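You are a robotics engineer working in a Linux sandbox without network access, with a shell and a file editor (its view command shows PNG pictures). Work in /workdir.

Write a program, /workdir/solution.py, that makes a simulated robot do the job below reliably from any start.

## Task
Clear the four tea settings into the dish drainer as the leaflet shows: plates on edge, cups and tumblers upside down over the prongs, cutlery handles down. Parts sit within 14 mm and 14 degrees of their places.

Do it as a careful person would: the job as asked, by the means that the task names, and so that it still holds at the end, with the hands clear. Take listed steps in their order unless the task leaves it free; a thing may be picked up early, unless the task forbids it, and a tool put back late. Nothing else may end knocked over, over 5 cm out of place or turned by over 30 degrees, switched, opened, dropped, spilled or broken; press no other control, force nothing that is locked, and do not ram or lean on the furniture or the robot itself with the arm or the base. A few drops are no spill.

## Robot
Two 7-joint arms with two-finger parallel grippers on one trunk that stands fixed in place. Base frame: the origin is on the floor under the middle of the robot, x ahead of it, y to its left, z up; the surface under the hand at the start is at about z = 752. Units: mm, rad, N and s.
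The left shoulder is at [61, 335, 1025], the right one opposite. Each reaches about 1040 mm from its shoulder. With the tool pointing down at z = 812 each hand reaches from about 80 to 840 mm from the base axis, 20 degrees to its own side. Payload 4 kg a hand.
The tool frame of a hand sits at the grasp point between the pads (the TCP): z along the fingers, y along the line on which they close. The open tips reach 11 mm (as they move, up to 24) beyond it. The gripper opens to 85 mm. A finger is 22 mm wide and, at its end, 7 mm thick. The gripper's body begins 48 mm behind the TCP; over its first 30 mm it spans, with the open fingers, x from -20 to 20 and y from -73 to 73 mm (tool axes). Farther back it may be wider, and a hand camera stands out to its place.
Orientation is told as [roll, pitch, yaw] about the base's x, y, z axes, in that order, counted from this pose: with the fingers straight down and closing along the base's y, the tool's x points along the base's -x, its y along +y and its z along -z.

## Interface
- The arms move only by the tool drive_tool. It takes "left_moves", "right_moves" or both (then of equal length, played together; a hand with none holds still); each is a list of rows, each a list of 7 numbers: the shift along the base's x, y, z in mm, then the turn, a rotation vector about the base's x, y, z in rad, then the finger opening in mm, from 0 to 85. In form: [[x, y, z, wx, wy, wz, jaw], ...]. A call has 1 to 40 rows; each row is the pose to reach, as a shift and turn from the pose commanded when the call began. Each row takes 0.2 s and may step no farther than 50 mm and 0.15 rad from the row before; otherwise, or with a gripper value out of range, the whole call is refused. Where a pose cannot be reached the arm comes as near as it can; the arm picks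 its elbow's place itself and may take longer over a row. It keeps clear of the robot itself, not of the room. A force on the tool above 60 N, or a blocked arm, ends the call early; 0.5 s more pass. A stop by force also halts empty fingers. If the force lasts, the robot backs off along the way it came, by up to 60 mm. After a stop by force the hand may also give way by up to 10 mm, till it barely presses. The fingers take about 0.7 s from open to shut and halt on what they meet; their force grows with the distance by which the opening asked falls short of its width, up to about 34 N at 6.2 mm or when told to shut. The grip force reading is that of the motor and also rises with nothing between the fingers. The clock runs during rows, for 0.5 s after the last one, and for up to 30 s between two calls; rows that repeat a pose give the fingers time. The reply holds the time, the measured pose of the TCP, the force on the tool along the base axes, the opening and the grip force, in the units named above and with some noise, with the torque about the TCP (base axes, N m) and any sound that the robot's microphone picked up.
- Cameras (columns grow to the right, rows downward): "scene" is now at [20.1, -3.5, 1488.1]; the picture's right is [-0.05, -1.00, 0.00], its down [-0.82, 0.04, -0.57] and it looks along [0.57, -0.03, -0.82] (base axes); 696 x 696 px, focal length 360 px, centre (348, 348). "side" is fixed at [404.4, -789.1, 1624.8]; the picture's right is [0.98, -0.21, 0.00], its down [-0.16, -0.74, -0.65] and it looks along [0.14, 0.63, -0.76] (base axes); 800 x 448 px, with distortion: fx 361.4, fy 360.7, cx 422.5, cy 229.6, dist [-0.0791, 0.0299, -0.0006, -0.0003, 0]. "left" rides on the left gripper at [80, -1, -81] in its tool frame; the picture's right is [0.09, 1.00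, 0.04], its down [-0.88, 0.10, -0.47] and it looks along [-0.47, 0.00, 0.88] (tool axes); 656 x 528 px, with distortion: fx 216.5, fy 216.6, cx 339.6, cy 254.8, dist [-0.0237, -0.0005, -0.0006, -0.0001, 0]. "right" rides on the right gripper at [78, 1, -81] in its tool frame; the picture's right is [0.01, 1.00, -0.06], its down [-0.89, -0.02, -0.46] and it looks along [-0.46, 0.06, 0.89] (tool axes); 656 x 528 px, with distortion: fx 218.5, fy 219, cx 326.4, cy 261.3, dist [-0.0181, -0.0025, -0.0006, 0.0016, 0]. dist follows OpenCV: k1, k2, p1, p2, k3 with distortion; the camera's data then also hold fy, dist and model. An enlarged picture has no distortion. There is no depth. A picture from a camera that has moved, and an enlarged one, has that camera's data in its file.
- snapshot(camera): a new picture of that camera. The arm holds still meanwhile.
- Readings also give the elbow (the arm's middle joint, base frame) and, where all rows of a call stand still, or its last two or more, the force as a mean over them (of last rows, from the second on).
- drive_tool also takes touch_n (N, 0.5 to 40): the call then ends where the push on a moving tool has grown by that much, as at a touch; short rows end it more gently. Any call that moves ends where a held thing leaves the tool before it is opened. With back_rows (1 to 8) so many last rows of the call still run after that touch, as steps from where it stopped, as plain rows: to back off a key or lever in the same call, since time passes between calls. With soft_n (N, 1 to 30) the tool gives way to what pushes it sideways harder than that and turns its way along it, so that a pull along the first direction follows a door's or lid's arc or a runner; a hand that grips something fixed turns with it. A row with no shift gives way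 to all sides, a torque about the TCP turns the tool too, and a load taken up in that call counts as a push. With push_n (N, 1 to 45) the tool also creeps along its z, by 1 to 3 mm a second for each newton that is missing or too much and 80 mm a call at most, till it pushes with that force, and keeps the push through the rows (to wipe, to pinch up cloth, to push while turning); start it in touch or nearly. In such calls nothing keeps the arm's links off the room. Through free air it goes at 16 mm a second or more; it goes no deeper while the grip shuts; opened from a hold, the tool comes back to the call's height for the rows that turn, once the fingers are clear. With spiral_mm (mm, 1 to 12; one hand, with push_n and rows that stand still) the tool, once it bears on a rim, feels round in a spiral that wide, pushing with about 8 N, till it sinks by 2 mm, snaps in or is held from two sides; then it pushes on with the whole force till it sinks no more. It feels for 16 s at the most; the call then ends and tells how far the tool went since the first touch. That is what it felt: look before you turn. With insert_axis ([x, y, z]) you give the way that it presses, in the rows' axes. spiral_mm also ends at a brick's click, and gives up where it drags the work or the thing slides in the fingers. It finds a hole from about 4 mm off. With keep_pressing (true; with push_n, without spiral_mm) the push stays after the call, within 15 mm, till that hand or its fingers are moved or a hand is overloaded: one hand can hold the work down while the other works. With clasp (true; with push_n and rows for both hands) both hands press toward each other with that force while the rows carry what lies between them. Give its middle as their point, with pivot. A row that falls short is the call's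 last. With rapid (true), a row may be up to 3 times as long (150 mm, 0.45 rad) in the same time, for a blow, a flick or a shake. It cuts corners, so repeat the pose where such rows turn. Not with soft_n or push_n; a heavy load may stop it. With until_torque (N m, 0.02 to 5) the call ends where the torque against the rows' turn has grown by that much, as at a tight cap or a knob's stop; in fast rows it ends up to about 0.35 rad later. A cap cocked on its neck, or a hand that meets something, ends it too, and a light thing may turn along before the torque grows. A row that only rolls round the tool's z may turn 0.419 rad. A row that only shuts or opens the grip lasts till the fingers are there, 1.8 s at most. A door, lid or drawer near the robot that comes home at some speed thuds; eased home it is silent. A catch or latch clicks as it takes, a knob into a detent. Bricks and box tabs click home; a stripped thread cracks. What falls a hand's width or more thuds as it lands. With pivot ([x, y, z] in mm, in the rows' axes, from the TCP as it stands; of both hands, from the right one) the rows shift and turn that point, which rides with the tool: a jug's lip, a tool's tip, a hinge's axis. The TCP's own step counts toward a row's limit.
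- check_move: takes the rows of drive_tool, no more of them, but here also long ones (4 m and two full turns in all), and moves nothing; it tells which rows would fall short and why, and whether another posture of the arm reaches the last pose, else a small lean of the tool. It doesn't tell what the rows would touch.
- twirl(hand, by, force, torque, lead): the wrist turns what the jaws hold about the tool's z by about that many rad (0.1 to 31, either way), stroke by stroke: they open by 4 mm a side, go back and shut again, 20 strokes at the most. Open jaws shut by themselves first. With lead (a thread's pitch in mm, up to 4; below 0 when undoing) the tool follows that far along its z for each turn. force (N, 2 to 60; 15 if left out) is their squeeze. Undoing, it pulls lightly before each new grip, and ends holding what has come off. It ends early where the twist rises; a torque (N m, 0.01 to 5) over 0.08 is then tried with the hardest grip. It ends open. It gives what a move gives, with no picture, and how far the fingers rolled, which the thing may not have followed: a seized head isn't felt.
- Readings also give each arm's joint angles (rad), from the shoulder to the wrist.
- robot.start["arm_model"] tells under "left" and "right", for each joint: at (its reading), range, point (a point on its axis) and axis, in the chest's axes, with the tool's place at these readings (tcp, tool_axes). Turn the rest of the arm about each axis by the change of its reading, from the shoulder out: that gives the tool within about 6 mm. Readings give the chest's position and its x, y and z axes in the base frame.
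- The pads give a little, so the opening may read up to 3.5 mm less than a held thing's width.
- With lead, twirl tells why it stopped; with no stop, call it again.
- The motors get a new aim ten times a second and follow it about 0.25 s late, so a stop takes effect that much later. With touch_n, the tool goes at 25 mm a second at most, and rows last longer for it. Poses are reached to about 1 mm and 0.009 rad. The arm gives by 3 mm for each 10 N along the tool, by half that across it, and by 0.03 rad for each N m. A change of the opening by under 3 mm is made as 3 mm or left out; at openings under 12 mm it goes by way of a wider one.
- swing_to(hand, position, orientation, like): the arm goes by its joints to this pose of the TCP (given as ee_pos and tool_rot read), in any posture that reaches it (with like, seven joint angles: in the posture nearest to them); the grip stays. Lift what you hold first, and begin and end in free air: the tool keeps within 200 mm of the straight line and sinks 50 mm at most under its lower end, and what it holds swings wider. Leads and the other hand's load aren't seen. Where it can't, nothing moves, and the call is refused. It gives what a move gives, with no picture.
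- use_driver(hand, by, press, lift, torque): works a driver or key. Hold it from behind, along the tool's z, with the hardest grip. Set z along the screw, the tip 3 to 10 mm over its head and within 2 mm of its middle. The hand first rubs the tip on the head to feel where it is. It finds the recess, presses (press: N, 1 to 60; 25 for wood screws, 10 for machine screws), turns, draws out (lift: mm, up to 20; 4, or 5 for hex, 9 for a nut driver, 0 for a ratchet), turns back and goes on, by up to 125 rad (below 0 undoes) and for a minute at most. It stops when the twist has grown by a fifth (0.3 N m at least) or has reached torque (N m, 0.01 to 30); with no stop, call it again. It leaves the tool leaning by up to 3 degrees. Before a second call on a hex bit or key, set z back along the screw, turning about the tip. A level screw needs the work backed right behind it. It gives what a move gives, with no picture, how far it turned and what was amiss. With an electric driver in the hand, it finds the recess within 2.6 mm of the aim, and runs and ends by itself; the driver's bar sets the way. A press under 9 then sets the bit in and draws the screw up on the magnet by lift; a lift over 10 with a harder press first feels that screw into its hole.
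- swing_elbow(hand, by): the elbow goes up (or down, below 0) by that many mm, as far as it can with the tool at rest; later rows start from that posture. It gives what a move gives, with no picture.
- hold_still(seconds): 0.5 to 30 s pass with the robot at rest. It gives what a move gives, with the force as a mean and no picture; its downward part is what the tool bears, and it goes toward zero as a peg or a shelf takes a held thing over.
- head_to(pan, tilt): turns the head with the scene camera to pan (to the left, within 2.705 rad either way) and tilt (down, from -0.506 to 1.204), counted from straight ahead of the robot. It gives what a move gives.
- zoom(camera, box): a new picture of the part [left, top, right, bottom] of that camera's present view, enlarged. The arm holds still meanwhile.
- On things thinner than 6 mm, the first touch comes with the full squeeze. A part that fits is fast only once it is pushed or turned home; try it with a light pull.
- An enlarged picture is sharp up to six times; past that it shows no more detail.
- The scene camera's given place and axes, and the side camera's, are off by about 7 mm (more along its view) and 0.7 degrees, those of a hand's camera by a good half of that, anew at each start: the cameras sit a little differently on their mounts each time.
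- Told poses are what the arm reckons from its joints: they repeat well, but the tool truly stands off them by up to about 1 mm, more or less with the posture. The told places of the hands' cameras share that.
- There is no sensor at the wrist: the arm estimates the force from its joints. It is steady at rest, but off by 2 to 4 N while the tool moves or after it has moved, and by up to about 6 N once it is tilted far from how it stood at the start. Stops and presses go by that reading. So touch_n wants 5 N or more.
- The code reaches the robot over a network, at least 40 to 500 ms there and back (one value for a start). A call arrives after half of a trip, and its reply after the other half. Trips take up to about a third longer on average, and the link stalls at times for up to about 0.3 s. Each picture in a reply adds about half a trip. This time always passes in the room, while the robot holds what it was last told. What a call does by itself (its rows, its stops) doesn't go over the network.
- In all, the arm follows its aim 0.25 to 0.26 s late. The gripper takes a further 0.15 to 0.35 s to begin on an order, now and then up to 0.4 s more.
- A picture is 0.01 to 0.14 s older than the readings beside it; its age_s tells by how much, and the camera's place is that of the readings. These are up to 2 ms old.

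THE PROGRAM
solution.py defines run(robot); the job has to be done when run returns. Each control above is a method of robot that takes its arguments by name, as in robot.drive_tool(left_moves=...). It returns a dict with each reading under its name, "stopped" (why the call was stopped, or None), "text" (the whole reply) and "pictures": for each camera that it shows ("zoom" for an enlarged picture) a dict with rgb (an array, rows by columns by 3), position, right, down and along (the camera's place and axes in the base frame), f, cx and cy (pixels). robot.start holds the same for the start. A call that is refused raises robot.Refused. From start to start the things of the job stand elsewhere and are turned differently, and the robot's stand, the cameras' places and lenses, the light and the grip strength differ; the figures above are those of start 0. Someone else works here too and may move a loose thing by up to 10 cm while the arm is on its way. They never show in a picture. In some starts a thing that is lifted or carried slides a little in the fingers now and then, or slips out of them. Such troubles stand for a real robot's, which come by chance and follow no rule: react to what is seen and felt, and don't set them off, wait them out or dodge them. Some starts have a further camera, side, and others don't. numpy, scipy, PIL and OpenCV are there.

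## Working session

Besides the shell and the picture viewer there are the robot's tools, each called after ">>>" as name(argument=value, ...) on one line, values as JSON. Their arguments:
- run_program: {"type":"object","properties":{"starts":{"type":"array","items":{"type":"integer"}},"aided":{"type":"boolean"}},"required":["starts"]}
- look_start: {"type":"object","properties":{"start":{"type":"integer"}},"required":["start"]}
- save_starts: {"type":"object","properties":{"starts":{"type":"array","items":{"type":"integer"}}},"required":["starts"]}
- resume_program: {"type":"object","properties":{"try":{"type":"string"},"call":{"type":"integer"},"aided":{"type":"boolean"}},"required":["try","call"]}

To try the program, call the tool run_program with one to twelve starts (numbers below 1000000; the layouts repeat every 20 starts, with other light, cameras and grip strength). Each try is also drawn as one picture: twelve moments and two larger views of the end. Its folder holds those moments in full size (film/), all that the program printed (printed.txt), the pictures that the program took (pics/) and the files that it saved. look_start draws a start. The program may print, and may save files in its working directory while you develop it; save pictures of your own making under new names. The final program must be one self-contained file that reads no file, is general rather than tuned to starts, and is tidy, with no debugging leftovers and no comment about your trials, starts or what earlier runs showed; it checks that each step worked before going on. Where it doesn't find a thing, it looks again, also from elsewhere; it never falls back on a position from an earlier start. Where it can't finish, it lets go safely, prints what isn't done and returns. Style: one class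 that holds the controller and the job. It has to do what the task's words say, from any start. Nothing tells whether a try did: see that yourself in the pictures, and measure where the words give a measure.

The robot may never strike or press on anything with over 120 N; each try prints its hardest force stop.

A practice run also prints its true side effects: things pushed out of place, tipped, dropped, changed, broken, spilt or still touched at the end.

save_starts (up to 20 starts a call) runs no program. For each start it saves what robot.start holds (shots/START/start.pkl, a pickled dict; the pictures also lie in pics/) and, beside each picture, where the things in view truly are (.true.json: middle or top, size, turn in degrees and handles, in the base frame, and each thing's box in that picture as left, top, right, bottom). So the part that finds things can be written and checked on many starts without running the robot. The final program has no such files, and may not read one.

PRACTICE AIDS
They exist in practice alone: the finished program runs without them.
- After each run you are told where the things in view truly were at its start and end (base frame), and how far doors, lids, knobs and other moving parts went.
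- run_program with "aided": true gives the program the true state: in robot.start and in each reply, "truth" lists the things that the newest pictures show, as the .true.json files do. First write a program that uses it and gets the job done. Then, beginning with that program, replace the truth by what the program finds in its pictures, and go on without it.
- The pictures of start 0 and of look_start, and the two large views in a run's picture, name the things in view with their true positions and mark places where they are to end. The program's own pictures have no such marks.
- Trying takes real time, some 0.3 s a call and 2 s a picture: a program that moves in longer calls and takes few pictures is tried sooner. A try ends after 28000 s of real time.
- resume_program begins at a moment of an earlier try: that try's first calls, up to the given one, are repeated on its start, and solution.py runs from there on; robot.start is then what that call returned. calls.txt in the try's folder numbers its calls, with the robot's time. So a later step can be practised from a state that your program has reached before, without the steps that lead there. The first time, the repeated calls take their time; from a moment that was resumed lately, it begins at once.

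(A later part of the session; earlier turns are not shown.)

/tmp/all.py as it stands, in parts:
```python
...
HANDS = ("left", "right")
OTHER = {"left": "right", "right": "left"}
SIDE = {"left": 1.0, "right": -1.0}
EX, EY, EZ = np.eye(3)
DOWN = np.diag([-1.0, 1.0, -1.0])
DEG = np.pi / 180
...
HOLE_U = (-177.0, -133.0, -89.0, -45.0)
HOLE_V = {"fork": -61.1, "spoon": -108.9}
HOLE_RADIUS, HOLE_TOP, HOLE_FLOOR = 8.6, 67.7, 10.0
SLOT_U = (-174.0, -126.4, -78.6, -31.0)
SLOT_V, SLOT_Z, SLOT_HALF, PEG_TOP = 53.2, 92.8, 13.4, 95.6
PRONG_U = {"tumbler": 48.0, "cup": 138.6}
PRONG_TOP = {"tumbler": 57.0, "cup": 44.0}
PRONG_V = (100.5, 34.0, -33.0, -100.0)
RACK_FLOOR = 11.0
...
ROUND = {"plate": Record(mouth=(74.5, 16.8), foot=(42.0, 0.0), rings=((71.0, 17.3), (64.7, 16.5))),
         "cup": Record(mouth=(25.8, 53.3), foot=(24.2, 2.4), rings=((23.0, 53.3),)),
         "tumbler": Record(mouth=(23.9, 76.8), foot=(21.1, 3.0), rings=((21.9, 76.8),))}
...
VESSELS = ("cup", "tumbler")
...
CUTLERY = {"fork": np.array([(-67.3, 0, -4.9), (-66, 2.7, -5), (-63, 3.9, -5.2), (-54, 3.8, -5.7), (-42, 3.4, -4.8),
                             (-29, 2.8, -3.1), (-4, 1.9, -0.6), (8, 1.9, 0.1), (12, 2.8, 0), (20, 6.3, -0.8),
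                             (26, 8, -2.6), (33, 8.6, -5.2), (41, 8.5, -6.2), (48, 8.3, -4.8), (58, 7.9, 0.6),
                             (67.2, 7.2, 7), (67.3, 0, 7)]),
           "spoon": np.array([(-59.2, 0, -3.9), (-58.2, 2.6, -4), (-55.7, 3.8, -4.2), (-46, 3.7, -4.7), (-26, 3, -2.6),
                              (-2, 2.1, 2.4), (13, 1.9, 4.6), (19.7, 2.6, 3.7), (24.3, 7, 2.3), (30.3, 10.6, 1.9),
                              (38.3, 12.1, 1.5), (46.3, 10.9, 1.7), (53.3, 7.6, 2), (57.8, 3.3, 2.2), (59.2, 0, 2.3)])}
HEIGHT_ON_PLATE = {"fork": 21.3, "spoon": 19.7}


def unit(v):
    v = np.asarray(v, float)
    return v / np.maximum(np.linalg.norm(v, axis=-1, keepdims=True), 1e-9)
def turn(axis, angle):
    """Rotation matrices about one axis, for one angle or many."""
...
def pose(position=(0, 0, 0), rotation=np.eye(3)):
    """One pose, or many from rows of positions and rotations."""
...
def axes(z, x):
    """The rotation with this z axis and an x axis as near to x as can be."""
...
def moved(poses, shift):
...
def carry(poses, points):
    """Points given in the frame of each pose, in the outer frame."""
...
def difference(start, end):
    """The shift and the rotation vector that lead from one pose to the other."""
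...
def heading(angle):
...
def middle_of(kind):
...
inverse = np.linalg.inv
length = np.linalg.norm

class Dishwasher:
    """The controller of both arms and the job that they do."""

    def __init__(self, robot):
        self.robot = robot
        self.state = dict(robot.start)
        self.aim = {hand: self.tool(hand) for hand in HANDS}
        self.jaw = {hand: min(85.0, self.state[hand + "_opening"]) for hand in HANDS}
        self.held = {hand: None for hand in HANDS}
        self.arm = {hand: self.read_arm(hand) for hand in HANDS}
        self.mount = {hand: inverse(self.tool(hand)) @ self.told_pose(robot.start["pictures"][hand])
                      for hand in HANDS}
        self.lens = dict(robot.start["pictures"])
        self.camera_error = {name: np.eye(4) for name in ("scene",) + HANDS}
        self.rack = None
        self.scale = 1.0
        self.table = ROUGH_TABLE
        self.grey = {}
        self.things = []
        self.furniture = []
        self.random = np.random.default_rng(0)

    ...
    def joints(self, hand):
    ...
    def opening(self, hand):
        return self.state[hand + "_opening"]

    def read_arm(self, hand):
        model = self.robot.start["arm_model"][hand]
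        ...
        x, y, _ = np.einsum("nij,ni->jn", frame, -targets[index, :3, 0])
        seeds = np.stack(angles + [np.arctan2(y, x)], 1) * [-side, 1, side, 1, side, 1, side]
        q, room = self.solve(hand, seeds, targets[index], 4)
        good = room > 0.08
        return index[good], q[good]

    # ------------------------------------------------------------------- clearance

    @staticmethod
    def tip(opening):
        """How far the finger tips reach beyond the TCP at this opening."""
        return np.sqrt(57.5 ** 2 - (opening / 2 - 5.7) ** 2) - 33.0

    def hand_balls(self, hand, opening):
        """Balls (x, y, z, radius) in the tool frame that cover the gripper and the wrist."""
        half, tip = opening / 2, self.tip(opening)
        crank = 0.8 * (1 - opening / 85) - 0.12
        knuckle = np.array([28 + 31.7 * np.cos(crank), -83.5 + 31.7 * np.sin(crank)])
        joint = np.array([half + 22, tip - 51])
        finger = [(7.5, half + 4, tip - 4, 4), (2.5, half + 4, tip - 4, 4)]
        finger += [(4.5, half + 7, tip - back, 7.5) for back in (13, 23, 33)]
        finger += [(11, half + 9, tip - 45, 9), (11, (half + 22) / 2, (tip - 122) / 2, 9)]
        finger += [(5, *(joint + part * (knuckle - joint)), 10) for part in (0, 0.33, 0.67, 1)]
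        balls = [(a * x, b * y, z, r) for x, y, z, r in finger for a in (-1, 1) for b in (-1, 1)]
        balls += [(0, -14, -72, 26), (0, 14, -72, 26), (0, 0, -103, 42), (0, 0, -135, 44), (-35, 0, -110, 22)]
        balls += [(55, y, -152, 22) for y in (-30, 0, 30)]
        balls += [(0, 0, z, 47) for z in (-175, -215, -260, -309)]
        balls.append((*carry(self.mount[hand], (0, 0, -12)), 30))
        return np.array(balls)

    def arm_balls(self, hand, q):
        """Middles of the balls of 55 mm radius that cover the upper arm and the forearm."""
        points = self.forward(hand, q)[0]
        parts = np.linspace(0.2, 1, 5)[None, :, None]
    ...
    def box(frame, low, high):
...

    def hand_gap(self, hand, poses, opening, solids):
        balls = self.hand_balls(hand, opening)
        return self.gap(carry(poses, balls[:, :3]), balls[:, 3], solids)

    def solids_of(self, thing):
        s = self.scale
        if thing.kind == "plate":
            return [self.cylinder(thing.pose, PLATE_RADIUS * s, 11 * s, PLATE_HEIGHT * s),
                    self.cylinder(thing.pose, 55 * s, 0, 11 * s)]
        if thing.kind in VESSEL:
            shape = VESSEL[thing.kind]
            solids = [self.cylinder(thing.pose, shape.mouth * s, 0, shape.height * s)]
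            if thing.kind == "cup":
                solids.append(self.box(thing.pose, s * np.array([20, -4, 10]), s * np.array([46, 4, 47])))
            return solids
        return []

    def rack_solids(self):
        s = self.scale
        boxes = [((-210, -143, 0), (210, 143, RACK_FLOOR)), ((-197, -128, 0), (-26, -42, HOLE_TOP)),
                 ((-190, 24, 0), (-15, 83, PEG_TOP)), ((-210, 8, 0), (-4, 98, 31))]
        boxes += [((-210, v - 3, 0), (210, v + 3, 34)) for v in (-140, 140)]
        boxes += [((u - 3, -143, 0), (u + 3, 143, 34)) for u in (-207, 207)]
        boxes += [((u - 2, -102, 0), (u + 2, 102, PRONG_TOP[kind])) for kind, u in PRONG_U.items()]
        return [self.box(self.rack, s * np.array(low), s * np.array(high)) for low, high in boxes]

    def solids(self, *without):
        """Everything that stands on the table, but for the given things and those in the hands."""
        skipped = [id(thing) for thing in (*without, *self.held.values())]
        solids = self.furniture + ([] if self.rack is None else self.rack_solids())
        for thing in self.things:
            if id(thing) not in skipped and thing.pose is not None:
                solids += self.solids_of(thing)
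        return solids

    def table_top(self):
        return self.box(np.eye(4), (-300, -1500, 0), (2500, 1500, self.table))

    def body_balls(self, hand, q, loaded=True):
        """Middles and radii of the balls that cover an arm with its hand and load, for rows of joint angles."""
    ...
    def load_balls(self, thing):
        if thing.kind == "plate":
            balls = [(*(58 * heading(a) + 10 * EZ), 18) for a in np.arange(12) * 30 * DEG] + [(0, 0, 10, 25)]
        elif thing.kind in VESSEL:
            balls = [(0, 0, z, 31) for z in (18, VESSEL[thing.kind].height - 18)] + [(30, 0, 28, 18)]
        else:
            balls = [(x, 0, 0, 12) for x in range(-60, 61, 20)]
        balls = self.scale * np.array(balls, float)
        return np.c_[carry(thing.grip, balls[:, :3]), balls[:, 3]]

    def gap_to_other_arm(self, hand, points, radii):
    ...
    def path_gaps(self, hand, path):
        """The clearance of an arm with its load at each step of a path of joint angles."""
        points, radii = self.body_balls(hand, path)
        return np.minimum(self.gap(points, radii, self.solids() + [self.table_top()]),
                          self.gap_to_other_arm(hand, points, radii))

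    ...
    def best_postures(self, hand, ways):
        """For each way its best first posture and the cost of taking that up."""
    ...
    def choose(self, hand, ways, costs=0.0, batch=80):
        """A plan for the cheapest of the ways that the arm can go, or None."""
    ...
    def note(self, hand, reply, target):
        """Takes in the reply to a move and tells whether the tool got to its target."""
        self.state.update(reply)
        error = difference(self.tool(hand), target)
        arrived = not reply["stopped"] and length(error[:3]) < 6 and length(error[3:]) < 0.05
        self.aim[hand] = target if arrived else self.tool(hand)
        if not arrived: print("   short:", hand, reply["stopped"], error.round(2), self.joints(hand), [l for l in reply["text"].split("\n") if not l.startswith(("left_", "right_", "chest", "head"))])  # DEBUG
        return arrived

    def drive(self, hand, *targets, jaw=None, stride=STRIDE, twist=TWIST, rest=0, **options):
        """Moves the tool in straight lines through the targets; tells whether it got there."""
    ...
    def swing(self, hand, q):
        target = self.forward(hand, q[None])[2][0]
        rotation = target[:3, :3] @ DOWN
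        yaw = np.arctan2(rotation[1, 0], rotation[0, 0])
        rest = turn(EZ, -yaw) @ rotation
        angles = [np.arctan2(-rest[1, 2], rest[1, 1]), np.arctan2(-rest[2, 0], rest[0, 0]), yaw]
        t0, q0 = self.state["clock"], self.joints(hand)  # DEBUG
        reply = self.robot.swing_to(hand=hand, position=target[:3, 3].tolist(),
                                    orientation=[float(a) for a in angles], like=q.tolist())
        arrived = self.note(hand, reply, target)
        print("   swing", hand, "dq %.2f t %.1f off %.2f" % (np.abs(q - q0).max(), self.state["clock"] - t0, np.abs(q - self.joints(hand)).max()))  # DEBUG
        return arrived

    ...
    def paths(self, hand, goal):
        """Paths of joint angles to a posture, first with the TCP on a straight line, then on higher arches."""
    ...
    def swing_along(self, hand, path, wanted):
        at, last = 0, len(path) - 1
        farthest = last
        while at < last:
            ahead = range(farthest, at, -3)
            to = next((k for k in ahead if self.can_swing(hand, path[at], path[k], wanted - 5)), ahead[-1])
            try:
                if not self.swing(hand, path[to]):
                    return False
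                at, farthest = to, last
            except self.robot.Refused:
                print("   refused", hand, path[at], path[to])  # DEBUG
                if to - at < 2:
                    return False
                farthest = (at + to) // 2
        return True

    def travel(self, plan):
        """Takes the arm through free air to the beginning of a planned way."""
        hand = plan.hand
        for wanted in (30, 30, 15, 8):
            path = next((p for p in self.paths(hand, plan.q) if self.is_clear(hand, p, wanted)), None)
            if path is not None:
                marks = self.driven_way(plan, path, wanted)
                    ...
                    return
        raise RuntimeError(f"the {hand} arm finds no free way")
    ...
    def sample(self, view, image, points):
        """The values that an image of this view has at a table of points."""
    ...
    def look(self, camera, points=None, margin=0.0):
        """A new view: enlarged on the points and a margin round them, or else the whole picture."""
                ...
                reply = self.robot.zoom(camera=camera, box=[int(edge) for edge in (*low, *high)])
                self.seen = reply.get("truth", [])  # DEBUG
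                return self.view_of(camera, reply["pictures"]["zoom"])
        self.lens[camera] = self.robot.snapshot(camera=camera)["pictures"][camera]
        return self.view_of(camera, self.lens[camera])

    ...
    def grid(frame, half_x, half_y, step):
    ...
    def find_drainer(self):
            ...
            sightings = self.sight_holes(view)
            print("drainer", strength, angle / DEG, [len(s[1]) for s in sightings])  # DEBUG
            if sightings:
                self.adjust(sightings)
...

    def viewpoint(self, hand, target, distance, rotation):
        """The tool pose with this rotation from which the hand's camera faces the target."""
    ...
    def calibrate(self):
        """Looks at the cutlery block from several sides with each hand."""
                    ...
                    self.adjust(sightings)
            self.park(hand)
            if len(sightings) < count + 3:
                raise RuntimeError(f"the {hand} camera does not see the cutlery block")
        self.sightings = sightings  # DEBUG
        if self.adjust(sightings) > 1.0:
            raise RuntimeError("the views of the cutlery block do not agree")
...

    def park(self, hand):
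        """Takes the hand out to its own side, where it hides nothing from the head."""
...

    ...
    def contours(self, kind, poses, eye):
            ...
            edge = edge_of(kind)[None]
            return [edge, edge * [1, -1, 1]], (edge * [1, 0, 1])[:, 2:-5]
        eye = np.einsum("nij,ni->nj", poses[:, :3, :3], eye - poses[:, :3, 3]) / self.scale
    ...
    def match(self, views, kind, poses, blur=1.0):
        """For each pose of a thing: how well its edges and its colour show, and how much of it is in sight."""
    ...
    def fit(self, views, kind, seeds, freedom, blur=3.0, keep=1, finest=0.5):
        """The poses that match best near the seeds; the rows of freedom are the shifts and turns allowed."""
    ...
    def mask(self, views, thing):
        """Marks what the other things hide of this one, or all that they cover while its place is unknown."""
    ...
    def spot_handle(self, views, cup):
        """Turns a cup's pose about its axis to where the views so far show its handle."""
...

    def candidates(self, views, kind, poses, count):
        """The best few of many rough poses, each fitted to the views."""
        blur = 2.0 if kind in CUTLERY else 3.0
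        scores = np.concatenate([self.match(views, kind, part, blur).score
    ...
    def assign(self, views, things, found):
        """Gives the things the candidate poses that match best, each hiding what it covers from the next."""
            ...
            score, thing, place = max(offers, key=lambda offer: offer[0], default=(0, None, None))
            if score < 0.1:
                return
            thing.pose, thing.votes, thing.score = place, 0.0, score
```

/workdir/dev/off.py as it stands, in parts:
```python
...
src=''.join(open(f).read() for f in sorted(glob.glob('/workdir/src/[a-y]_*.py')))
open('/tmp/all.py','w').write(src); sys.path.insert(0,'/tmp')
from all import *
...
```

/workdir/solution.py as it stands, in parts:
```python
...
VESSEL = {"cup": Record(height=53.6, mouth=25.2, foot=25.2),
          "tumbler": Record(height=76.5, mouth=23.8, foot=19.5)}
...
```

View /workdir/dev/m.png

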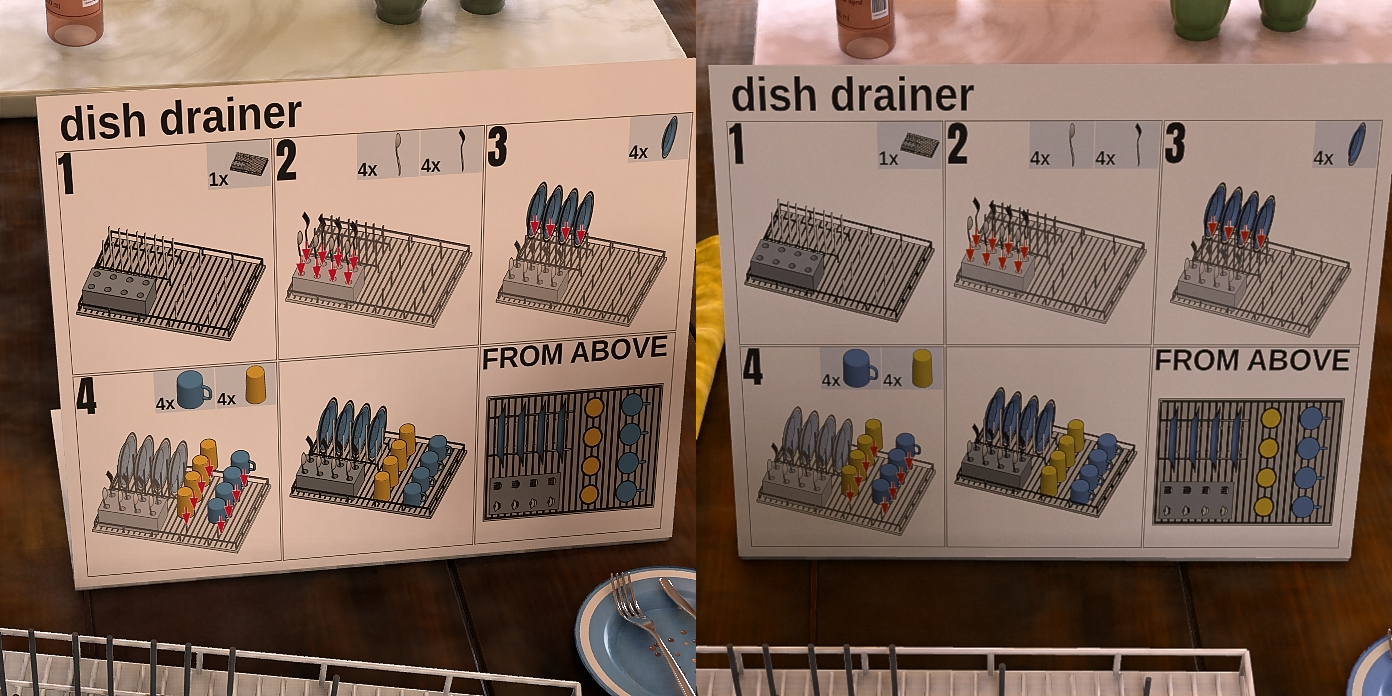

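```bash
cd /workdir && python3 - <<'EOF'
s=open('src/a_head.py').read()
s=s.replace('''class Dishwasher:''','''class Dishwasher:''').replace('''HEIGHT_ON_PLATE = {"fork": 21.3, "spoon": 19.7}
''','''HEIGHT_ON_PLATE = {"fork": 21.3, "spoon": 19.7}

LEAFLET_ORDER = ("spoon", "fork", "plate", "cup", "tumbler")
FOUND = 0.36
''')
s=s.replace("        self.things = []\n","""        self.things = [Record(kind=kind, pose=None, last=None, grip=None, width=0.0, place=None, votes=0.0)
                       for kind in LEAFLET_ORDER for _ in range(4)]
""")
open('src/a_head.py','w').write(s)

s=open('src/b_arm.py').read()
old=s[s.index("    @staticmethod\n    def cylinder"):s.index("    def hand_gap")]
s=s.replace(old,'''    @staticmethod
    def ring(frame, inner, outer, low, high):
        return Record(into=inverse(frame @ pose((0, 0, (low + high) / 2))), radius=(inner + outer) / 2,
                      half=np.array([outer - inner, high - low]) / 2)

    @staticmethod
    def gap(points, radii, solids):
        """The least distance between each row of balls and the solids."""
        least = np.full(points.shape[:-2], 200.0)
        for solid in solids:
            local = points @ solid.into[:3, :3].T + solid.into[:3, 3]
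            if len(solid.half) == 2:
                local = np.stack([np.hypot(local[..., 0], local[..., 1]) - solid.radius, local[..., 2]], -1)
            outside = length(np.maximum(np.abs(local) - solid.half, 0), axis=-1)
            least = np.minimum(least, (outside - radii).min(-1))
        return least

''')
old=s[s.index("    def solids_of"):s.index("    def rack_solids")]
s=s.replace(old,'''    def solids_of(self, kind, frame):
        if kind == "plate":
            rings, boxes = [(0, 44, 0, 6), (44, 51, 3, 11), (51, 58, 8, 15), (58, 74.7, 13, 18)], []
        elif kind in VESSELS:
            rings = [(0, ROUND[kind].mouth[0] - 0.5, 0, ROUND[kind].mouth[1])]
            boxes = [((20, -3.5, 12), (45, 3.5, 46))] * (kind == "cup")
        else:
            (end, width, top), bottom = CUTLERY[kind].max(0), CUTLERY[kind][:, 2].min()
            rings, boxes = [], [((-end, -3.5, bottom), (20, 3.5, 2)), ((20, -width, bottom), (end, width, top))]
        return ([self.ring(frame, *self.scale * np.array(ring)) for ring in rings]
                + [self.box(frame, *self.scale * np.array(box)) for box in boxes])

''')
s=s.replace("self.solids_of(thing)","self.solids_of(thing.kind, thing.pose)")
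s=s.replace('''        solids = self.furniture + ([] if self.rack is None else self.rack_solids())''','''        solids = self.furniture + [self.box(np.eye(4), (-300, -1500, 0), (2500, 1500, self.table))]
        solids += [] if self.rack is None else self.rack_solids()''')
s=s.replace('''"""Everything that stands on the table, but''','''"""The table and all that stands on it, but''')
s=s.replace('''    def table_top(self):
        return self.box(np.eye(4), (-300, -1500, 0), (2500, 1500, self.table))

''','').replace("self.solids() + [self.table_top()]","self.solids()")
s=s.replace("thing.kind in VESSEL:","thing.kind in VESSELS:").replace("VESSEL[thing.kind].height","ROUND[thing.kind].mouth[1]")
s=s.replace('''        return arrived

    def drive''','''        thing = self.held[hand]
        if thing:
            thing.pose = self.tool(hand) @ thing.grip
            if self.opening(hand) < max(1.0, thing.width - 12):
                self.held[hand] = None
                self.forget(thing)
                raise RuntimeError(f"a {thing.kind} slipped out of the {hand} hand")
        return arrived

    def drive''')
s=s.replace('''        return self.state[hand + "_opening"]

    def swing''','''        return self.opening(hand)

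    def swing''')
s=s.replace('''    def travel(self, plan):
        """Takes the arm through free air to the beginning of a planned way."""
        hand = plan.hand
''','''    def travel(self, plan, meeting=False):
        """Takes the arm through free air to the beginning of a planned way; the other arm makes room."""
        hand = plan.hand
        if not meeting:
            passing = self.body_balls(hand, next(self.paths(hand, plan.q)))
            gaps = self.gap_to_other_arm(hand, *passing)
            if gaps[-1] < 90 or gaps.min() < min(50, gaps[0] - 5):
                self.park(OTHER[hand])
''')
s=s.replace('''        print("   swing", hand, "dq %.2f t %.1f off %.2f" % (np.abs(q - q0).max(), self.state["clock"] - t0, np.abs(q - self.joints(hand)).max()))  # DEBUG
''','').replace('''        t0, q0 = self.state["clock"], self.joints(hand)  # DEBUG
''','').replace('''        arrived = self.note(hand, reply, target)
        return arrived
''','''        return self.note(hand, reply, target)
''').replace('''                print("   refused", hand, path[at], path[to])  # DEBUG
''','')
s=s.replace('if not arrived: print("   short:"','if not arrived or "sound" in reply["text"]: self.log("   short:"')
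s+='''
    def park(self, hand, place=(400, 360)):
        """Takes the hand up and out to its own side."""
        position = (place[0], SIDE[hand] * place[1], self.table + 270)
        ways = pose(position, turn(EZ, np.arange(0, 360, 20) * DEG) @ DOWN)[:, None]
        self.travel(self.choose(hand, ways), meeting=True)

'''
open('src/b_arm.py','w').write(s)

s=open('src/c_see.py').read()
s=s[:s.index("    def park")]
s=s.replace("            self.park(hand)\n","            self.park(hand)\n").replace('''            print("drainer", strength, angle / DEG, [len(s[1]) for s in sightings])  # DEBUG
''','').replace("        self.sightings = sightings  # DEBUG\n","")
s=s.replace('''                self.seen = reply.get("truth", [])  # DEBUG
''','''                self.seen = reply.get("truth", [])  # DEBUG
                self.keep_view(camera, reply["pictures"]["zoom"])  # DEBUG
''')
s+='''    def find_leaflet(self):
        """Finds the bright card behind the drainer, so that the arms keep clear of it."""
        view = self.look("scene")
        shade = cv2.dilate(np.log(view.rgb.mean(2) + 25), np.ones((3, 3)))
        places = self.grid(pose(self.rack[:3, 3] + (270, -100, 0)), 110, 200, 8).reshape(-1, 1, 3)
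        frames = pose(places, turn(EZ, np.arange(-21, 22, 3) * DEG) @ turn(EY, 30 * DEG)).reshape(-1, 4, 4)
        inside, outside = ([(0, y, margin) for y in range(-190, 191, 38)]
                           + [(0, y, z) for y in (margin - 210, 210 - margin) for z in (40, 80, 120, 160)]
                           for margin in (12, -12))
        bright, dark = (self.sample(view, shade, carry(frames, points)) for points in (inside, outside))
        frame = frames[np.argmax(np.clip(bright - dark, 0, 0.6).mean(1))]
        self.furniture = [self.box(frame, (-8, -222, 0), (200, 222, 310))]
        self.log("leaflet", frame[:3, 3], np.arctan2(-frame[0, 1], frame[1, 1]) / DEG)  # DEBUG

'''
open('src/c_see.py','w').write(s)

s=open('src/d_match.py').read()
s=s.replace('''            return [edge, edge * [1, -1, 1]], (edge * [1, 0, 1])[:, 2:-5]''','''            tines = [edge[:, -7:-1] * [1, part, 1] for part in (-0.76, -0.39, 0.39, 0.76)] * (kind == "fork")
            return [edge, edge * [1, -1, 1]] + tines, (edge * [1, 0, 1])[:, 2:-7]''')
open('src/d_match.py','w').write(s)

s=open('src/e_find.py').read()
s=s.replace("if score < 0.1:","if score < FOUND:").replace("            thing.pose, thing.votes, thing.score = place, 0.0, score\n","""            thing.pose, thing.votes = place, 0.0
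            if thing.kind == "cup":
                self.mask(views, thing)
                self.spot_handle(views, thing)
            self.report("found", thing, score)  # DEBUG
""")
s=s.replace('''    def candidates(self, views, kind, poses, count):
        """The best few of many rough poses, each fitted to the views."""
''','''    def candidates(self, views, thing, poses, count):
        """The best few of many rough poses, each fitted to the views."""
        self.mask(views, thing)
        kind, poses = thing.kind, poses.reshape(-1, 4, 4)
''')
s+='''
    def forget(self, thing):
        thing.last, thing.pose, thing.place = self.middle(thing), None, None

    def missing(self, kinds):
        return [thing for thing in self.things if thing.kind in kinds and thing.pose is None]

    def look_from_above(self, hand, target, distance, margin):
        """A view of a target from a hand that has gone over it."""
        hinge = np.cross(target - self.arm[hand].points[0], EZ)
        options = list(product((0, 15, 30), (0, 70), range(0, 360, 20)))
        ways = np.array([self.viewpoint(hand, target, distance + more, turn(hinge, lean * DEG) @ turn(EZ, spin * DEG) @ DOWN)
                         for lean, more, spin in options])
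        costs = np.array(options) @ [0.06, 0.03, 0]
        plan = self.choose(hand, ways[:, None], np.where(self.hand_gap(hand, ways, 85, self.solids()) < 35, np.inf, costs))
        if not plan:
            raise RuntimeError(f"the {hand} hand can't get over the place to be looked at")
        self.jaw[hand] = 85.0
        self.travel(plan)
        self.drive(hand, self.aim[hand], rest=3)
        return self.look(hand, target, margin)

    def nearer_hand(self, point):
        return "left" if point[1] > 0 else "right"

    def refit(self, views, thing):
        """Corrects the place of a thing on the table; tells whether the views show it there."""
        self.mask(views, thing)
        freedom = self.freedom(np.eye(4), (5, 5, 0), (0, 0, 0.05 * (thing.kind in CUTLERY)))
        fitted = self.fit(views, thing.kind, thing.pose, freedom)
        score = self.match(views, thing.kind, fitted).score[0]
        if score > FOUND:
            thing.pose = fitted[0]
            if thing.kind == "cup":
                self.spot_handle(views, thing)
        self.report("refit", thing, score)  # DEBUG
        return score > FOUND

    def review(self, view, target):
        """Corrects the places of the target and of the crockery near it, and forgets those that aren't there."""
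        near = [thing for thing in self.things if thing.kind in ROUND and thing.pose is not None and thing.place is None
                and thing is not target and length(self.middle(thing) - view.pose[:3, 3]) < 380]
        for thing in near + [target]:
            self.mask([view], thing)
            if thing is target or self.match([view], thing.kind, thing.pose[None]).shown[0] > 0.7:
                if not self.refit([view], thing):
                    self.forget(thing)

    def find_crockery(self):
        """Looks from the head for the plates, cups and tumblers whose places are unknown."""
        for hand in HANDS:
            self.park(hand, (370, 480))
        views, found = [], {kind: [] for kind in ROUND}
        for side in (-1, 1):
            places = self.grid(self.rack @ pose((side * 440, 0, 0)), 230, 310, 5)
            views.append(self.look("scene", places[::10, ::10], 50))
            for thing in {thing.kind: thing for thing in self.missing(ROUND)}.values():
                found[thing.kind] += self.candidates(views[-1:], thing, pose(places), 7)
            self.assign(views[-1:], self.missing(ROUND), found)

    def find_cutlery(self, plate):
        """Looks closely at a plate for the pieces of cutlery whose places are unknown."""
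        centre = self.middle(plate)
        hand = self.nearer_hand(centre)
        view = self.look_from_above(hand, centre, 210, 85)
        self.review(self.look(hand, centre + SIDE[hand] * 80 * EY, 190), plate)
        if plate.pose is None:
            return
        spins = plate.pose @ pose(rotation=turn(EZ, np.arange(0, 360, 3) * DEG))[:, None]
        offsets = np.array(list(product(np.arange(-12, 13, 4), np.arange(-40, 41, 2.5), [0])))
        pieces = list({thing.kind: thing for thing in self.missing(CUTLERY)}.values())
        found = {piece.kind: self.candidates([view], piece, spins @ pose(
            offsets + self.scale * HEIGHT_ON_PLATE[piece.kind] * EZ, turn(EY, 2 * DEG)), 4) for piece in pieces}
        self.assign([view], pieces, found)

    def survey(self):
        if self.missing(ROUND):
            self.find_crockery()
        for plate in [thing for thing in self.things if thing.kind == "plate"]:
            if self.missing(CUTLERY) and plate.pose is not None and plate.place is None:
                self.find_cutlery(plate)

'''
open('src/e_find.py','w').write(s)
EOF
cat > src/f_handle.py <<'EOF'
    # ------------------------------------------------------------- grips and places

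    def grips(self, kind):
        """The ways to hold a thing: the tool's pose in the thing's frame, the width, the opening and a cost."""
        s, grips = self.scale, []

        def add(style, tips, z, y, width, jaw, cost, **more):
            for flip in (1, -1):
                tool = pose(np.array(tips) - self.tip(width) * z, axes(z, flip * np.cross(y, z)))
                grips.append(Record(style=style, tool=tool, width=width, jaw=jaw, cost=cost, **more))

        if kind in CUTLERY:
            end, width, _ = s * CUTLERY[kind].max(0)
            for face, tilt, depth in product((1, -1), (0, -12, 12, -24, 24), (10.5, 8, 5)):
                z = turn(EY, tilt * DEG) @ (-face * EZ)
                add("handle", (-14, 0, -1) + depth * z, z, EY, 6, 19, abs(tilt) / 15 + (10.5 - depth) / 3)
            for tilt in (0, -15, 15, -30, 30):
                z = turn(EY, tilt * DEG) @ -EX
                add("head", (end - 21, 0, -2 if kind == "fork" else 1.5) + 9 * z, z, EY, 2 * width, 44, abs(tilt) / 15)
        elif kind in VESSELS:
            (mouth, height), foot = s * np.array(ROUND[kind].mouth), s * ROUND[kind].foot[0]
            ends = (("mouth", height - 13, mouth - 0.7, 0), ("foot", 15, foot + 0.5, 180))
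            for (style, level, radius, flip), spin, tilt in product(ends, range(0, 180, 15), range(-45, 46, 15)):
                y = heading(spin * DEG)
                z = turn(y, (flip + tilt) * DEG) @ -EZ
                if kind == "tumbler" or 45 <= spin <= 135:
                    for play in (20, 12):
                        add(style, level * EZ + 10 * z, z, y, 2 * radius, 2 * radius + play,
                            (tilt / 25) ** 2 + (20 - play) / 8)
        else:
            for spin, tilt in product(range(0, 360, 10), np.array([45, 60, 72, 84]) * DEG):
                out, jaw = heading(spin * DEG), 22 if tilt < 70 * DEG else 34
                z, y = -np.cos(tilt) * out - np.sin(tilt) * EZ, np.sin(tilt) * out - np.cos(tilt) * EZ
                depth = (15.5 - 10 * np.cos(tilt)) / np.sin(tilt)
                tips = s * (74.7 * out + 17 * EZ) - (jaw / 2 - 2) * y + (depth + self.tip(4) - self.tip(jaw)) * z
                add("rim", tips, z, y, 4, jaw, (tilt / DEG - 52) ** 2 / 500, out=out, tilt=tilt)
        return grips

    def places(self, kind, spins=(0,)):
        """The poses in which a thing is to end, for each of its four places and each turn about its axis."""
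        s = self.scale
        if kind in CUTLERY:
            spots = [(u, HOLE_V[kind], HOLE_FLOOR + CUTLERY[kind][-1, 0]) for u in HOLE_U]
            rotation = axes(-EX, EZ)
        elif kind == "plate":
            spots, rotation = [(u - 9.3, SLOT_V, SLOT_Z) for u in SLOT_U], axes(EX, EZ)
        else:
            spots, rotation = [(PRONG_U[kind], v, RACK_FLOOR + ROUND[kind].mouth[1]) for v in PRONG_V], axes(-EZ, EX)
        return self.rack @ pose(s * np.array(spots)[:, None], rotation @ turn(EZ, spins))

    def free_place(self, hand, kind):
        """The place that this hand fills next: slots from the left, else the farthest that it reaches well."""
        taken = [thing.place for thing in self.things if thing.kind == kind]
        free = [place for place in range(4) if place not in taken]
        first = kind == "plate" or (hand == "left") == (kind in CUTLERY)
        return free[0] if first else free[-1]

    def placing_ways(self, hand, thing, grip, width):
        """The ways down to the next free place for a thing held like this, and their costs."""
        kind = thing.kind
        spins = np.arange(0, 360, 10) * DEG if kind in ("plate", "tumbler") else np.zeros(1)
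        tools = self.places(kind, spins)[self.free_place(hand, kind)] @ inverse(grip)
        depth = self.scale * (HOLE_TOP - HOLE_FLOOR if kind in CUTLERY else 78 if kind == "plate"
                              else PRONG_TOP[kind] - RACK_FLOOR)
        ways = np.stack([moved(tools, height * EZ) for height in (depth + (85 if kind not in VESSELS else 60), depth + 12, 0)], 1)
        gaps = self.hand_gap(hand, tools, width + 9, self.solids(thing))
        lean = np.arccos(np.clip(-tools[:, 2, 2], -1, 1))
        costs = np.maximum(0, 10 - gaps) / 3 + 2 * lean ** 2
        return ways, np.where((gaps > 1.5) & (lean < 55 * DEG), costs, np.inf)

    # ------------------------------------------------------------------ picking up

    def plan_pick(self, hand, thing):
        grips = self.grips(thing.kind)
        grips = [grip for grip in grips if (thing.pose @ grip.tool)[2, 2] < -0.6]
        tools = thing.pose @ np.array([grip.tool for grip in grips]).reshape(-1, 4, 4)
        near = tools @ pose((0, 0, -42 if thing.kind in VESSELS else -26))
        costs, jaws, solids = np.array([grip.cost for grip in grips]), np.array([grip.jaw for grip in grips]), self.solids(thing)
        support = [solid for solid in solids if self.gap(thing.pose[None, :3, 3], 0, [solid]) < 1]
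        others = [solid for solid in solids if not any(solid is part for part in support)]
        for jaw in set(jaws):
            same = jaws == jaw
            gaps = np.minimum(*(self.hand_gap(hand, poses[same], jaw, others) for poses in (tools, near)))
            touching = (gaps < 1) | (self.hand_gap(hand, tools[same], jaw, support) < 0)
            wanted = 1 if thing.kind in CUTLERY else 14
            costs[same] += np.where(touching, np.inf, np.maximum(0, wanted - gaps) / 3)
        plan = self.choose(hand, np.stack([moved(near, 55 * EZ), near, tools], 1), costs)
        if plan:
            plan.grip = grips[plan.index]
        return plan

    def pick(self, thing):
        """Picks a thing up and returns the hand that holds it."""
        hand = self.nearer_hand(self.middle(thing))
        for again in (False, True):
            plan = self.plan_pick(hand, thing)
            if not plan:
                raise RuntimeError(f"no hand gets at a {thing.kind}")
            change = difference(self.aim[hand], plan.way[0])
            if not again or length(change[:3]) > 25 or length(change[3:]) > 0.3:
                self.jaw[hand] = 85.0
                self.travel(plan)
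                self.drive(hand, self.aim[hand])
                self.check_place(hand, thing)
        grip = plan.grip
        self.log("pick", hand, grip.style, "cost %.1f" % plan.cost, "z", plan.way[2][:3, 2], "jaw %.0f" % grip.jaw, plan.q)  # DEBUG
        self.grip(hand, grip.jaw, rest=0)
        self.drive(hand, thing.pose @ grip.tool @ inverse(plan.way[2]) @ plan.way[1], stride=25, rest=1)
        self.check_place(hand, thing)
        target = thing.pose @ grip.tool
        if length(target[:3, 3] - plan.way[2][:3, 3]) > 12 or not self.descend(hand, target, 2.5):
            self.drive(hand, *plan.way[1::-1])
            raise RuntimeError(f"the fingers did not get round a {thing.kind}")
        width = self.grip(hand, 0)
        self.log("gripped %.1f" % width, "want %.1f" % grip.width, self.state[hand + "_force"])  # DEBUG
        if width < grip.width - 4 or width < 2 or (grip.style != "rim" and width > grip.width + 4):
            self.grip(hand, grip.jaw)
            self.drive(hand, *plan.way[1::-1])
            raise RuntimeError(f"the grip missed a {thing.kind}")
        tool = self.aim[hand]
        thing.grip, thing.width, thing.place, self.held[hand] = inverse(tool) @ thing.pose, grip.width, None, thing
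        if grip.style == "rim":
            self.raise_plate(hand, thing, grip)
        self.drive(hand, moved(self.aim[hand], 15 * EZ), moved(self.aim[hand], 95 * EZ), stride=30)
        return hand

    def check_place(self, hand, thing):
        """Looks at a thing that the hand is about to take, and at its neighbours."""
        unknown = len(self.missing(LEAFLET_ORDER))
        self.review(self.look(hand, self.middle(thing), 130 if thing.kind == "plate" else 90), thing)
        if len(self.missing(LEAFLET_ORDER)) > unknown:
            raise RuntimeError("something is no longer where it was")

    def descend(self, hand, target, slack):
        """Goes gently to a pose; tells whether the tool got within the slack of it before it touched anything."""
        self.drive(hand, target, stride=5, touch_n=8)
        return length(self.tool(hand)[:3, 3] - target[:3, 3]) < slack

    def raise_plate(self, hand, plate, grip):
        """Lifts the pinched rim on an arc about the far side of the foot, till the plate lies between the pads."""
        tool = self.aim[hand]
        self.drive(hand, *(moved(tool, 125 * (np.sin(a) * EZ + (np.cos(a) - 1) * plate.pose[:3, :3] @ grip.out))
                           for a in np.linspace(0, grip.tilt - 20 * DEG, 5)[1:]), stride=12)
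        under = EY * np.sign(grip.tool[:3, 1] @ grip.out)
        normal = -np.cos(16.5 * DEG) * under - np.sin(16.5 * DEG) * EZ
        middle = -13.1 * under + (self.scale * 74.7 + (12.5 if grip.tilt < 80 * DEG else 2.5)) * EZ
        plate.grip = pose(middle - 9.3 * normal, axes(normal, -EZ))

    def check_grip(self, hand, *cameras):
        """Looks at a held thing and corrects how it sits in the fingers."""
        thing = self.held[hand]
        self.drive(hand, self.aim[hand])
        views = [self.look(camera, self.middle(thing), 70 if thing.kind in VESSELS else 95) for camera in cameras]
        self.mask(views, thing)
        tool = self.tool(hand)
        before = self.match(views, thing.kind, thing.pose[None]).score[0]  # DEBUG
        old = thing.pose  # DEBUG
        self.report("held", thing, before)  # DEBUG
        fitted = self.fit(views, thing.kind, [thing.pose] * 3, self.freedom(tool, (4, 1, 4), (0.03, 0.1, 0.03)))
        score = self.match(views, thing.kind, fitted).score[0]
        if score > FOUND:
            thing.pose = fitted[0]
            if thing.kind == "cup":
                self.spot_handle(views, thing)
            thing.grip = inverse(tool) @ thing.pose
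        self.report("  in hand " + "+".join(cameras), thing, score, difference(inverse(tool) @ old, thing.grip) / [1, 1, 1, DEG, DEG, DEG], [self.match([v], thing.kind, fitted).score.round(2)[0] for v in views])  # DEBUG

    # ---------------------------------------------------------------- handing over

    def receiving_grips(self, giver):
        """The other hand's grips that keep clear of the giver and suit the place, each with a cost."""
        thing, taker = self.held[giver], OTHER[giver]
        balls = self.hand_balls(giver, thing.width + 14)
        giving = carry(inverse(thing.grip), balls[:, :3])
        offers = []
        for grip in self.grips(thing.kind):
            if grip.style in ("head", "foot") and grip.jaw > grip.width + 15:
                own = self.hand_balls(taker, grip.jaw)
                apart = length(carry(grip.tool, own[:, :3])[:, None] - giving, axis=2) - own[:, 3:] - balls[:, 3]
                ways, costs = self.placing_ways(taker, thing, inverse(grip.tool), grip.width)
                if apart.min() > 3:
                    offers += [(grip, way, cost + grip.cost + max(0, 16 - apart.min()) / 6)
                               for way, cost in zip(ways, costs) if np.isfinite(cost)]
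        chosen = []
        while offers and len(chosen) < 3:
            grips, ways, costs = zip(*offers)
            plan = self.choose(taker, ways, costs, effort=0.0)
            if not plan:
                break
            chosen.append((grips[plan.index], plan))
            offers = [offer for offer in offers if offer[0] is not grips[plan.index]]
        return chosen

    def plan_meeting(self, giver):
        """Plans for both arms to meet in the air, and the taker's grip."""
        thing, taker = self.held[giver], OTHER[giver]
        giving, best = inverse(thing.grip), None
        for grip, placing in self.receiving_grips(giver):
            across = SIDE[giver] * (grip.tool[:3, 2] - giving[:3, 2])
            frame = pose(self.scale * middle_of(thing.kind), axes(across, giving[:3, 1]))
            options = np.array(list(product((0, -25, 25), range(0, 360, 30))))
            rotations = turn(EX, options[:, 0] * DEG) @ turn(EY, options[:, 1] * DEG) @ axes(EY, EX)
            things = pose((self.rack[0, 3] - 60, 0, self.table + 290), rotations) @ inverse(frame)
            ways = {giver: np.stack([things @ giving, things @ giving @ pose((0, 0, -70))], 1),
                    taker: np.stack([things @ grip.tool @ pose((0, 0, -70)), things @ grip.tool], 1)}
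            costs, postures = placing.cost + np.abs(options[:, 0]) / 100, {}
            for hand in HANDS:
                postures[hand], more = self.best_postures(hand, ways[hand], 1.0)
                gaps = self.hand_gap(hand, ways[hand], 70, self.solids()).min(1)
                costs = costs + np.where(gaps < 30, np.inf, more)
            costs += 0.6 * np.abs(postures[taker] - placing.q).max(1)
            k = np.argmin(costs)
            if costs[k] < (best.cost if best else np.inf):
                best = Record(cost=costs[k], grip=grip,
                              plans={hand: Record(hand=hand, way=ways[hand][k], q=postures[hand][k]) for hand in HANDS})
        if not best:
            raise RuntimeError(f"a {thing.kind} can't be passed to the other hand")
        return best

    def hand_over(self, giver):
        """Passes the held thing to the other hand, which takes it by the end that is to be on top."""
        thing, taker = self.held[giver], OTHER[giver]
        meeting = self.plan_meeting(giver)
        grip = meeting.grip
        self.log("meet cost %.1f" % meeting.cost, meeting.plans[giver].q, meeting.plans[taker].q)  # DEBUG
        self.travel(meeting.plans[giver])
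        self.jaw[taker] = 85.0
        self.travel(meeting.plans[taker], meeting=True)
        self.drive(taker, self.aim[taker])
        self.check_grip(giver, giver, taker)
        target = self.nearest_twin(thing, meeting.plans[taker].way[1] @ inverse(grip.tool)) @ grip.tool
        self.drive(taker, target @ pose((0, 0, -36)), jaw=grip.jaw, stride=12)
        reached = self.descend(taker, target, 3)
        width = self.grip(taker, 0) if reached else 0
        self.log("taken %.1f" % width, "want %.1f" % grip.width, self.state[taker + "_force"], self.state[giver + "_force"])  # DEBUG
        if abs(width - grip.width) > 4:
            self.grip(taker, grip.jaw)
            self.drive(taker, meeting.plans[taker].way[0])
            raise RuntimeError(f"the {taker} hand did not get hold of a {thing.kind}")
        self.held[giver], self.held[taker] = None, thing
        self.grip(giver, thing.width + 14)
        thing.grip, thing.width = inverse(self.tool(taker)) @ thing.pose, grip.width
        self.drive(giver, self.aim[giver] @ pose((0, 0, -70)), stride=25)
        return taker

    def nearest_twin(self, thing, planned):
        """A thing's pose; for a tumbler, turned about its axis to be as near to the planned one as can be."""
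        if thing.kind != "tumbler":
            return thing.pose
        return pose(thing.pose[:3, 3], axes(thing.pose[:3, 2], planned[:3, 0]))

    # --------------------------------------------------------------------- placing

    def plan_place(self, hand):
        thing = self.held[hand]
        return self.choose(hand, *self.placing_ways(hand, thing, thing.grip, thing.width))

    def place(self, hand, plan):
        """Lowers the held thing into its place and lets go."""
        thing = self.held[hand]
        kind, goal = thing.kind, plan.way[2] @ thing.grip
        self.log("place", hand, self.free_place(hand, kind), "cost %.1f" % plan.cost, "z", plan.way[2][:3, 2], plan.q)  # DEBUG
        self.travel(plan)
        self.drive(hand, plan.way[1], stride=25)
        self.check_grip(hand, hand, "scene")
        if kind in ("plate", "tumbler"):
            thing.grip = pose(thing.grip[:3, 3], axes(thing.grip[:3, 2], (inverse(plan.way[2]) @ goal)[:3, 0]))
        seat = goal @ inverse(thing.grip)
        entry = moved(seat, plan.way[1][:3, 3] - plan.way[2][:3, 3])
        if kind == "plate":
            self.drive(hand, moved(entry, -3 * self.rack[:3, 0]))
            self.descend(hand, moved(entry, -3 * self.rack[:3, 0] - 24 * EZ), 3)
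            self.descend(hand, moved(entry, -32 * EZ), 3)
        else:
            self.drive(hand, entry)
        self.descend(hand, moved(seat, -5 * EZ), 0)
        short = self.tool(hand)[2, 3] - seat[2, 3]
        self.log("seated at %.1f" % short, self.state[hand + "_force"])  # DEBUG
        if short > 8:
            self.drive(hand, entry, stride=25)
            raise RuntimeError(f"a {kind} did not go down into its place")
        self.drive(hand, moved(self.tool(hand), 1.5 * EZ))
        thing.place, self.held[hand] = self.free_place(hand, kind), None
        self.grip(hand, self.opening(hand) + 9)
        self.drive(hand, self.aim[hand] @ pose((0, 0, -35)), moved(self.aim[hand] @ pose((0, 0, -35)), 35 * EZ), stride=18)
        self.drive(hand, self.aim[hand], jaw=85, rest=3)
        self.check_seat(thing, hand, "scene")

    def check_seat(self, thing, *cameras):
        """Measures how a thing sits in its place."""
        views = [self.look(camera, self.middle(thing), 70 if thing.kind in VESSELS else 95) for camera in cameras]
        self.mask(views, thing)
        fitted = self.fit(views, thing.kind, [thing.pose] * 4, self.freedom(np.eye(4), (4, 4, 2), (0.1, 0.1, 0.1)))
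        score = self.match(views, thing.kind, fitted).score[0]
        self.report("SEAT", Record(kind=thing.kind, pose=fitted[0]), score)  # DEBUG
        self.report("GOAL", Record(kind=thing.kind, pose=self.places(thing.kind)[thing.place, 0]), 0)  # DEBUG

    # --------------------------------------------------------------------- the job

    def stow(self, thing):
        hand = next((hand for hand in HANDS if self.held[hand] is thing), None) or self.pick(thing)
        plan = self.plan_place(hand)
        if not plan:
            hand = self.hand_over(hand)
            plan = self.plan_place(hand)
        if not plan:
            raise RuntimeError(f"the place for a {thing.kind} is out of reach")
        self.place(hand, plan)

    def clear_table(self):
        for hand in HANDS:
            self.park(hand)
        self.calibrate()
        self.log("rack", self.rack[:3, 3], self.scale)  # DEBUG
        self.find_leaflet()
        troubles = 0
        for kind in LEAFLET_ORDER:
            while troubles < 8:
                waiting = [thing for thing in self.things if thing.kind == kind and thing.place is None]
                if not waiting:
                    break
                try:
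                    self.survey()
                    waiting = [thing for thing in waiting if thing.pose is not None]
                    if not waiting:
                        break
                    held = [thing for thing in self.held.values() if thing]
                    self.log("=====", kind)  # DEBUG
                    self.stow(held[0] if held else min(waiting, key=lambda t: (t.pose[1, 3] < 0, t.pose[0, 3])))
                except RuntimeError as trouble:
                    troubles += 1
                    self.log("TROUBLE", trouble)  # DEBUG
                    self.trouble(trouble)  # DEBUG
EOF
cat > dev/debug.py <<'EOF'

    def log(self, *words):
        if not hasattr(self, "logfile"):
            self.logfile = open("log.txt", "w"); np.set_printoptions(precision=1, suppress=True, linewidth=200)
        print("%4.0f" % self.state["clock"], *words, file=self.logfile, flush=True)

    def true_pose(self, kind, near):
        best = None
        for t in getattr(self, "seen", []):
            if kind in t["name"]:
                d = length(np.array(t["centre"]) - near)
                if d < 60 and (best is None or d < best[0]): best = (d, t)
        return best and best[1]

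    def report(self, what, thing, score, *more):
        c = carry(thing.pose, self.scale * (middle_of(thing.kind) + [10.2 * (thing.kind == "cup"), 0, 1.1 * (thing.kind == "plate")]))
        t = self.true_pose(thing.kind, c)
        tilt = np.arccos(np.clip(thing.pose[2, 2], -1, 1)) / DEG
        yaw = np.arctan2(thing.pose[1, 0], thing.pose[0, 0]) / DEG
        self.log("  v%d" % getattr(self, "nview", 0), what, thing.kind, "%.2f" % score, c.round(), "y%.0f t%.0f" % (yaw, tilt),
                 *(("| err", c - t["centre"], "y%.0f t%s" % (t["yaw"], t.get("tilt", 0)), {k: v for k, v in t.items() if k not in ("name", "centre", "size", "yaw", "tilt", "box", "foot_top_z", "handles")} or "", unit(np.array(t["centre"]) - t["handles"][0]) / DEG - thing.pose[:3, 0] / DEG if thing.kind in CUTLERY and "handles" in t else "") if t else ()), *more)

    def keep_view(self, camera, picture):
        import pickle
        self.nview = getattr(self, "nview", 0) + 1
        with open("views.pkl", "ab") as f:
            pickle.dump(dict(n=self.nview, camera=camera, picture={k: v for k, v in picture.items() if k != "rgb"}, truth=self.seen,
                             state={k: v for k, v in self.state.items() if k not in ("pictures", "truth", "text", "arm_model")},
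                             things=self.things, held=self.held, rack=self.rack, scale=self.scale, table=self.table, grey=self.grey,
                             err=self.camera_error, furniture=self.furniture, mount=self.mount), f)

    def trouble(self, trouble):
        if "slipped" in str(trouble):
            self.state.update(self.robot.hold_still(seconds=2))
            for t in self.robot.snapshot(camera="scene").get("truth", []):
                if str(trouble).split()[1] in t["name"]: self.log("      ", t)


def run(robot):
    import traceback
    d = Dishwasher(robot)
    try:
        d.clear_table()
    except Exception:
        d.log(traceback.format_exc()); print(traceback.format_exc()[-600:])
    print("placed", sum(t.place is not None for t in d.things))
EOF
cat > build.sh <<'EOF'
cd /workdir; cat src/[a-y]_*.py dev/debug.py > solution.py; python3 -c "import solution"
EOF
sed -i "s#^open('/tmp/all.py','w').write(src)#open('/tmp/all.py','w').write(src+open('/workdir/dev/debug.py').read())#" dev/off.py; sh build.sh
```

```text
(no output)
```

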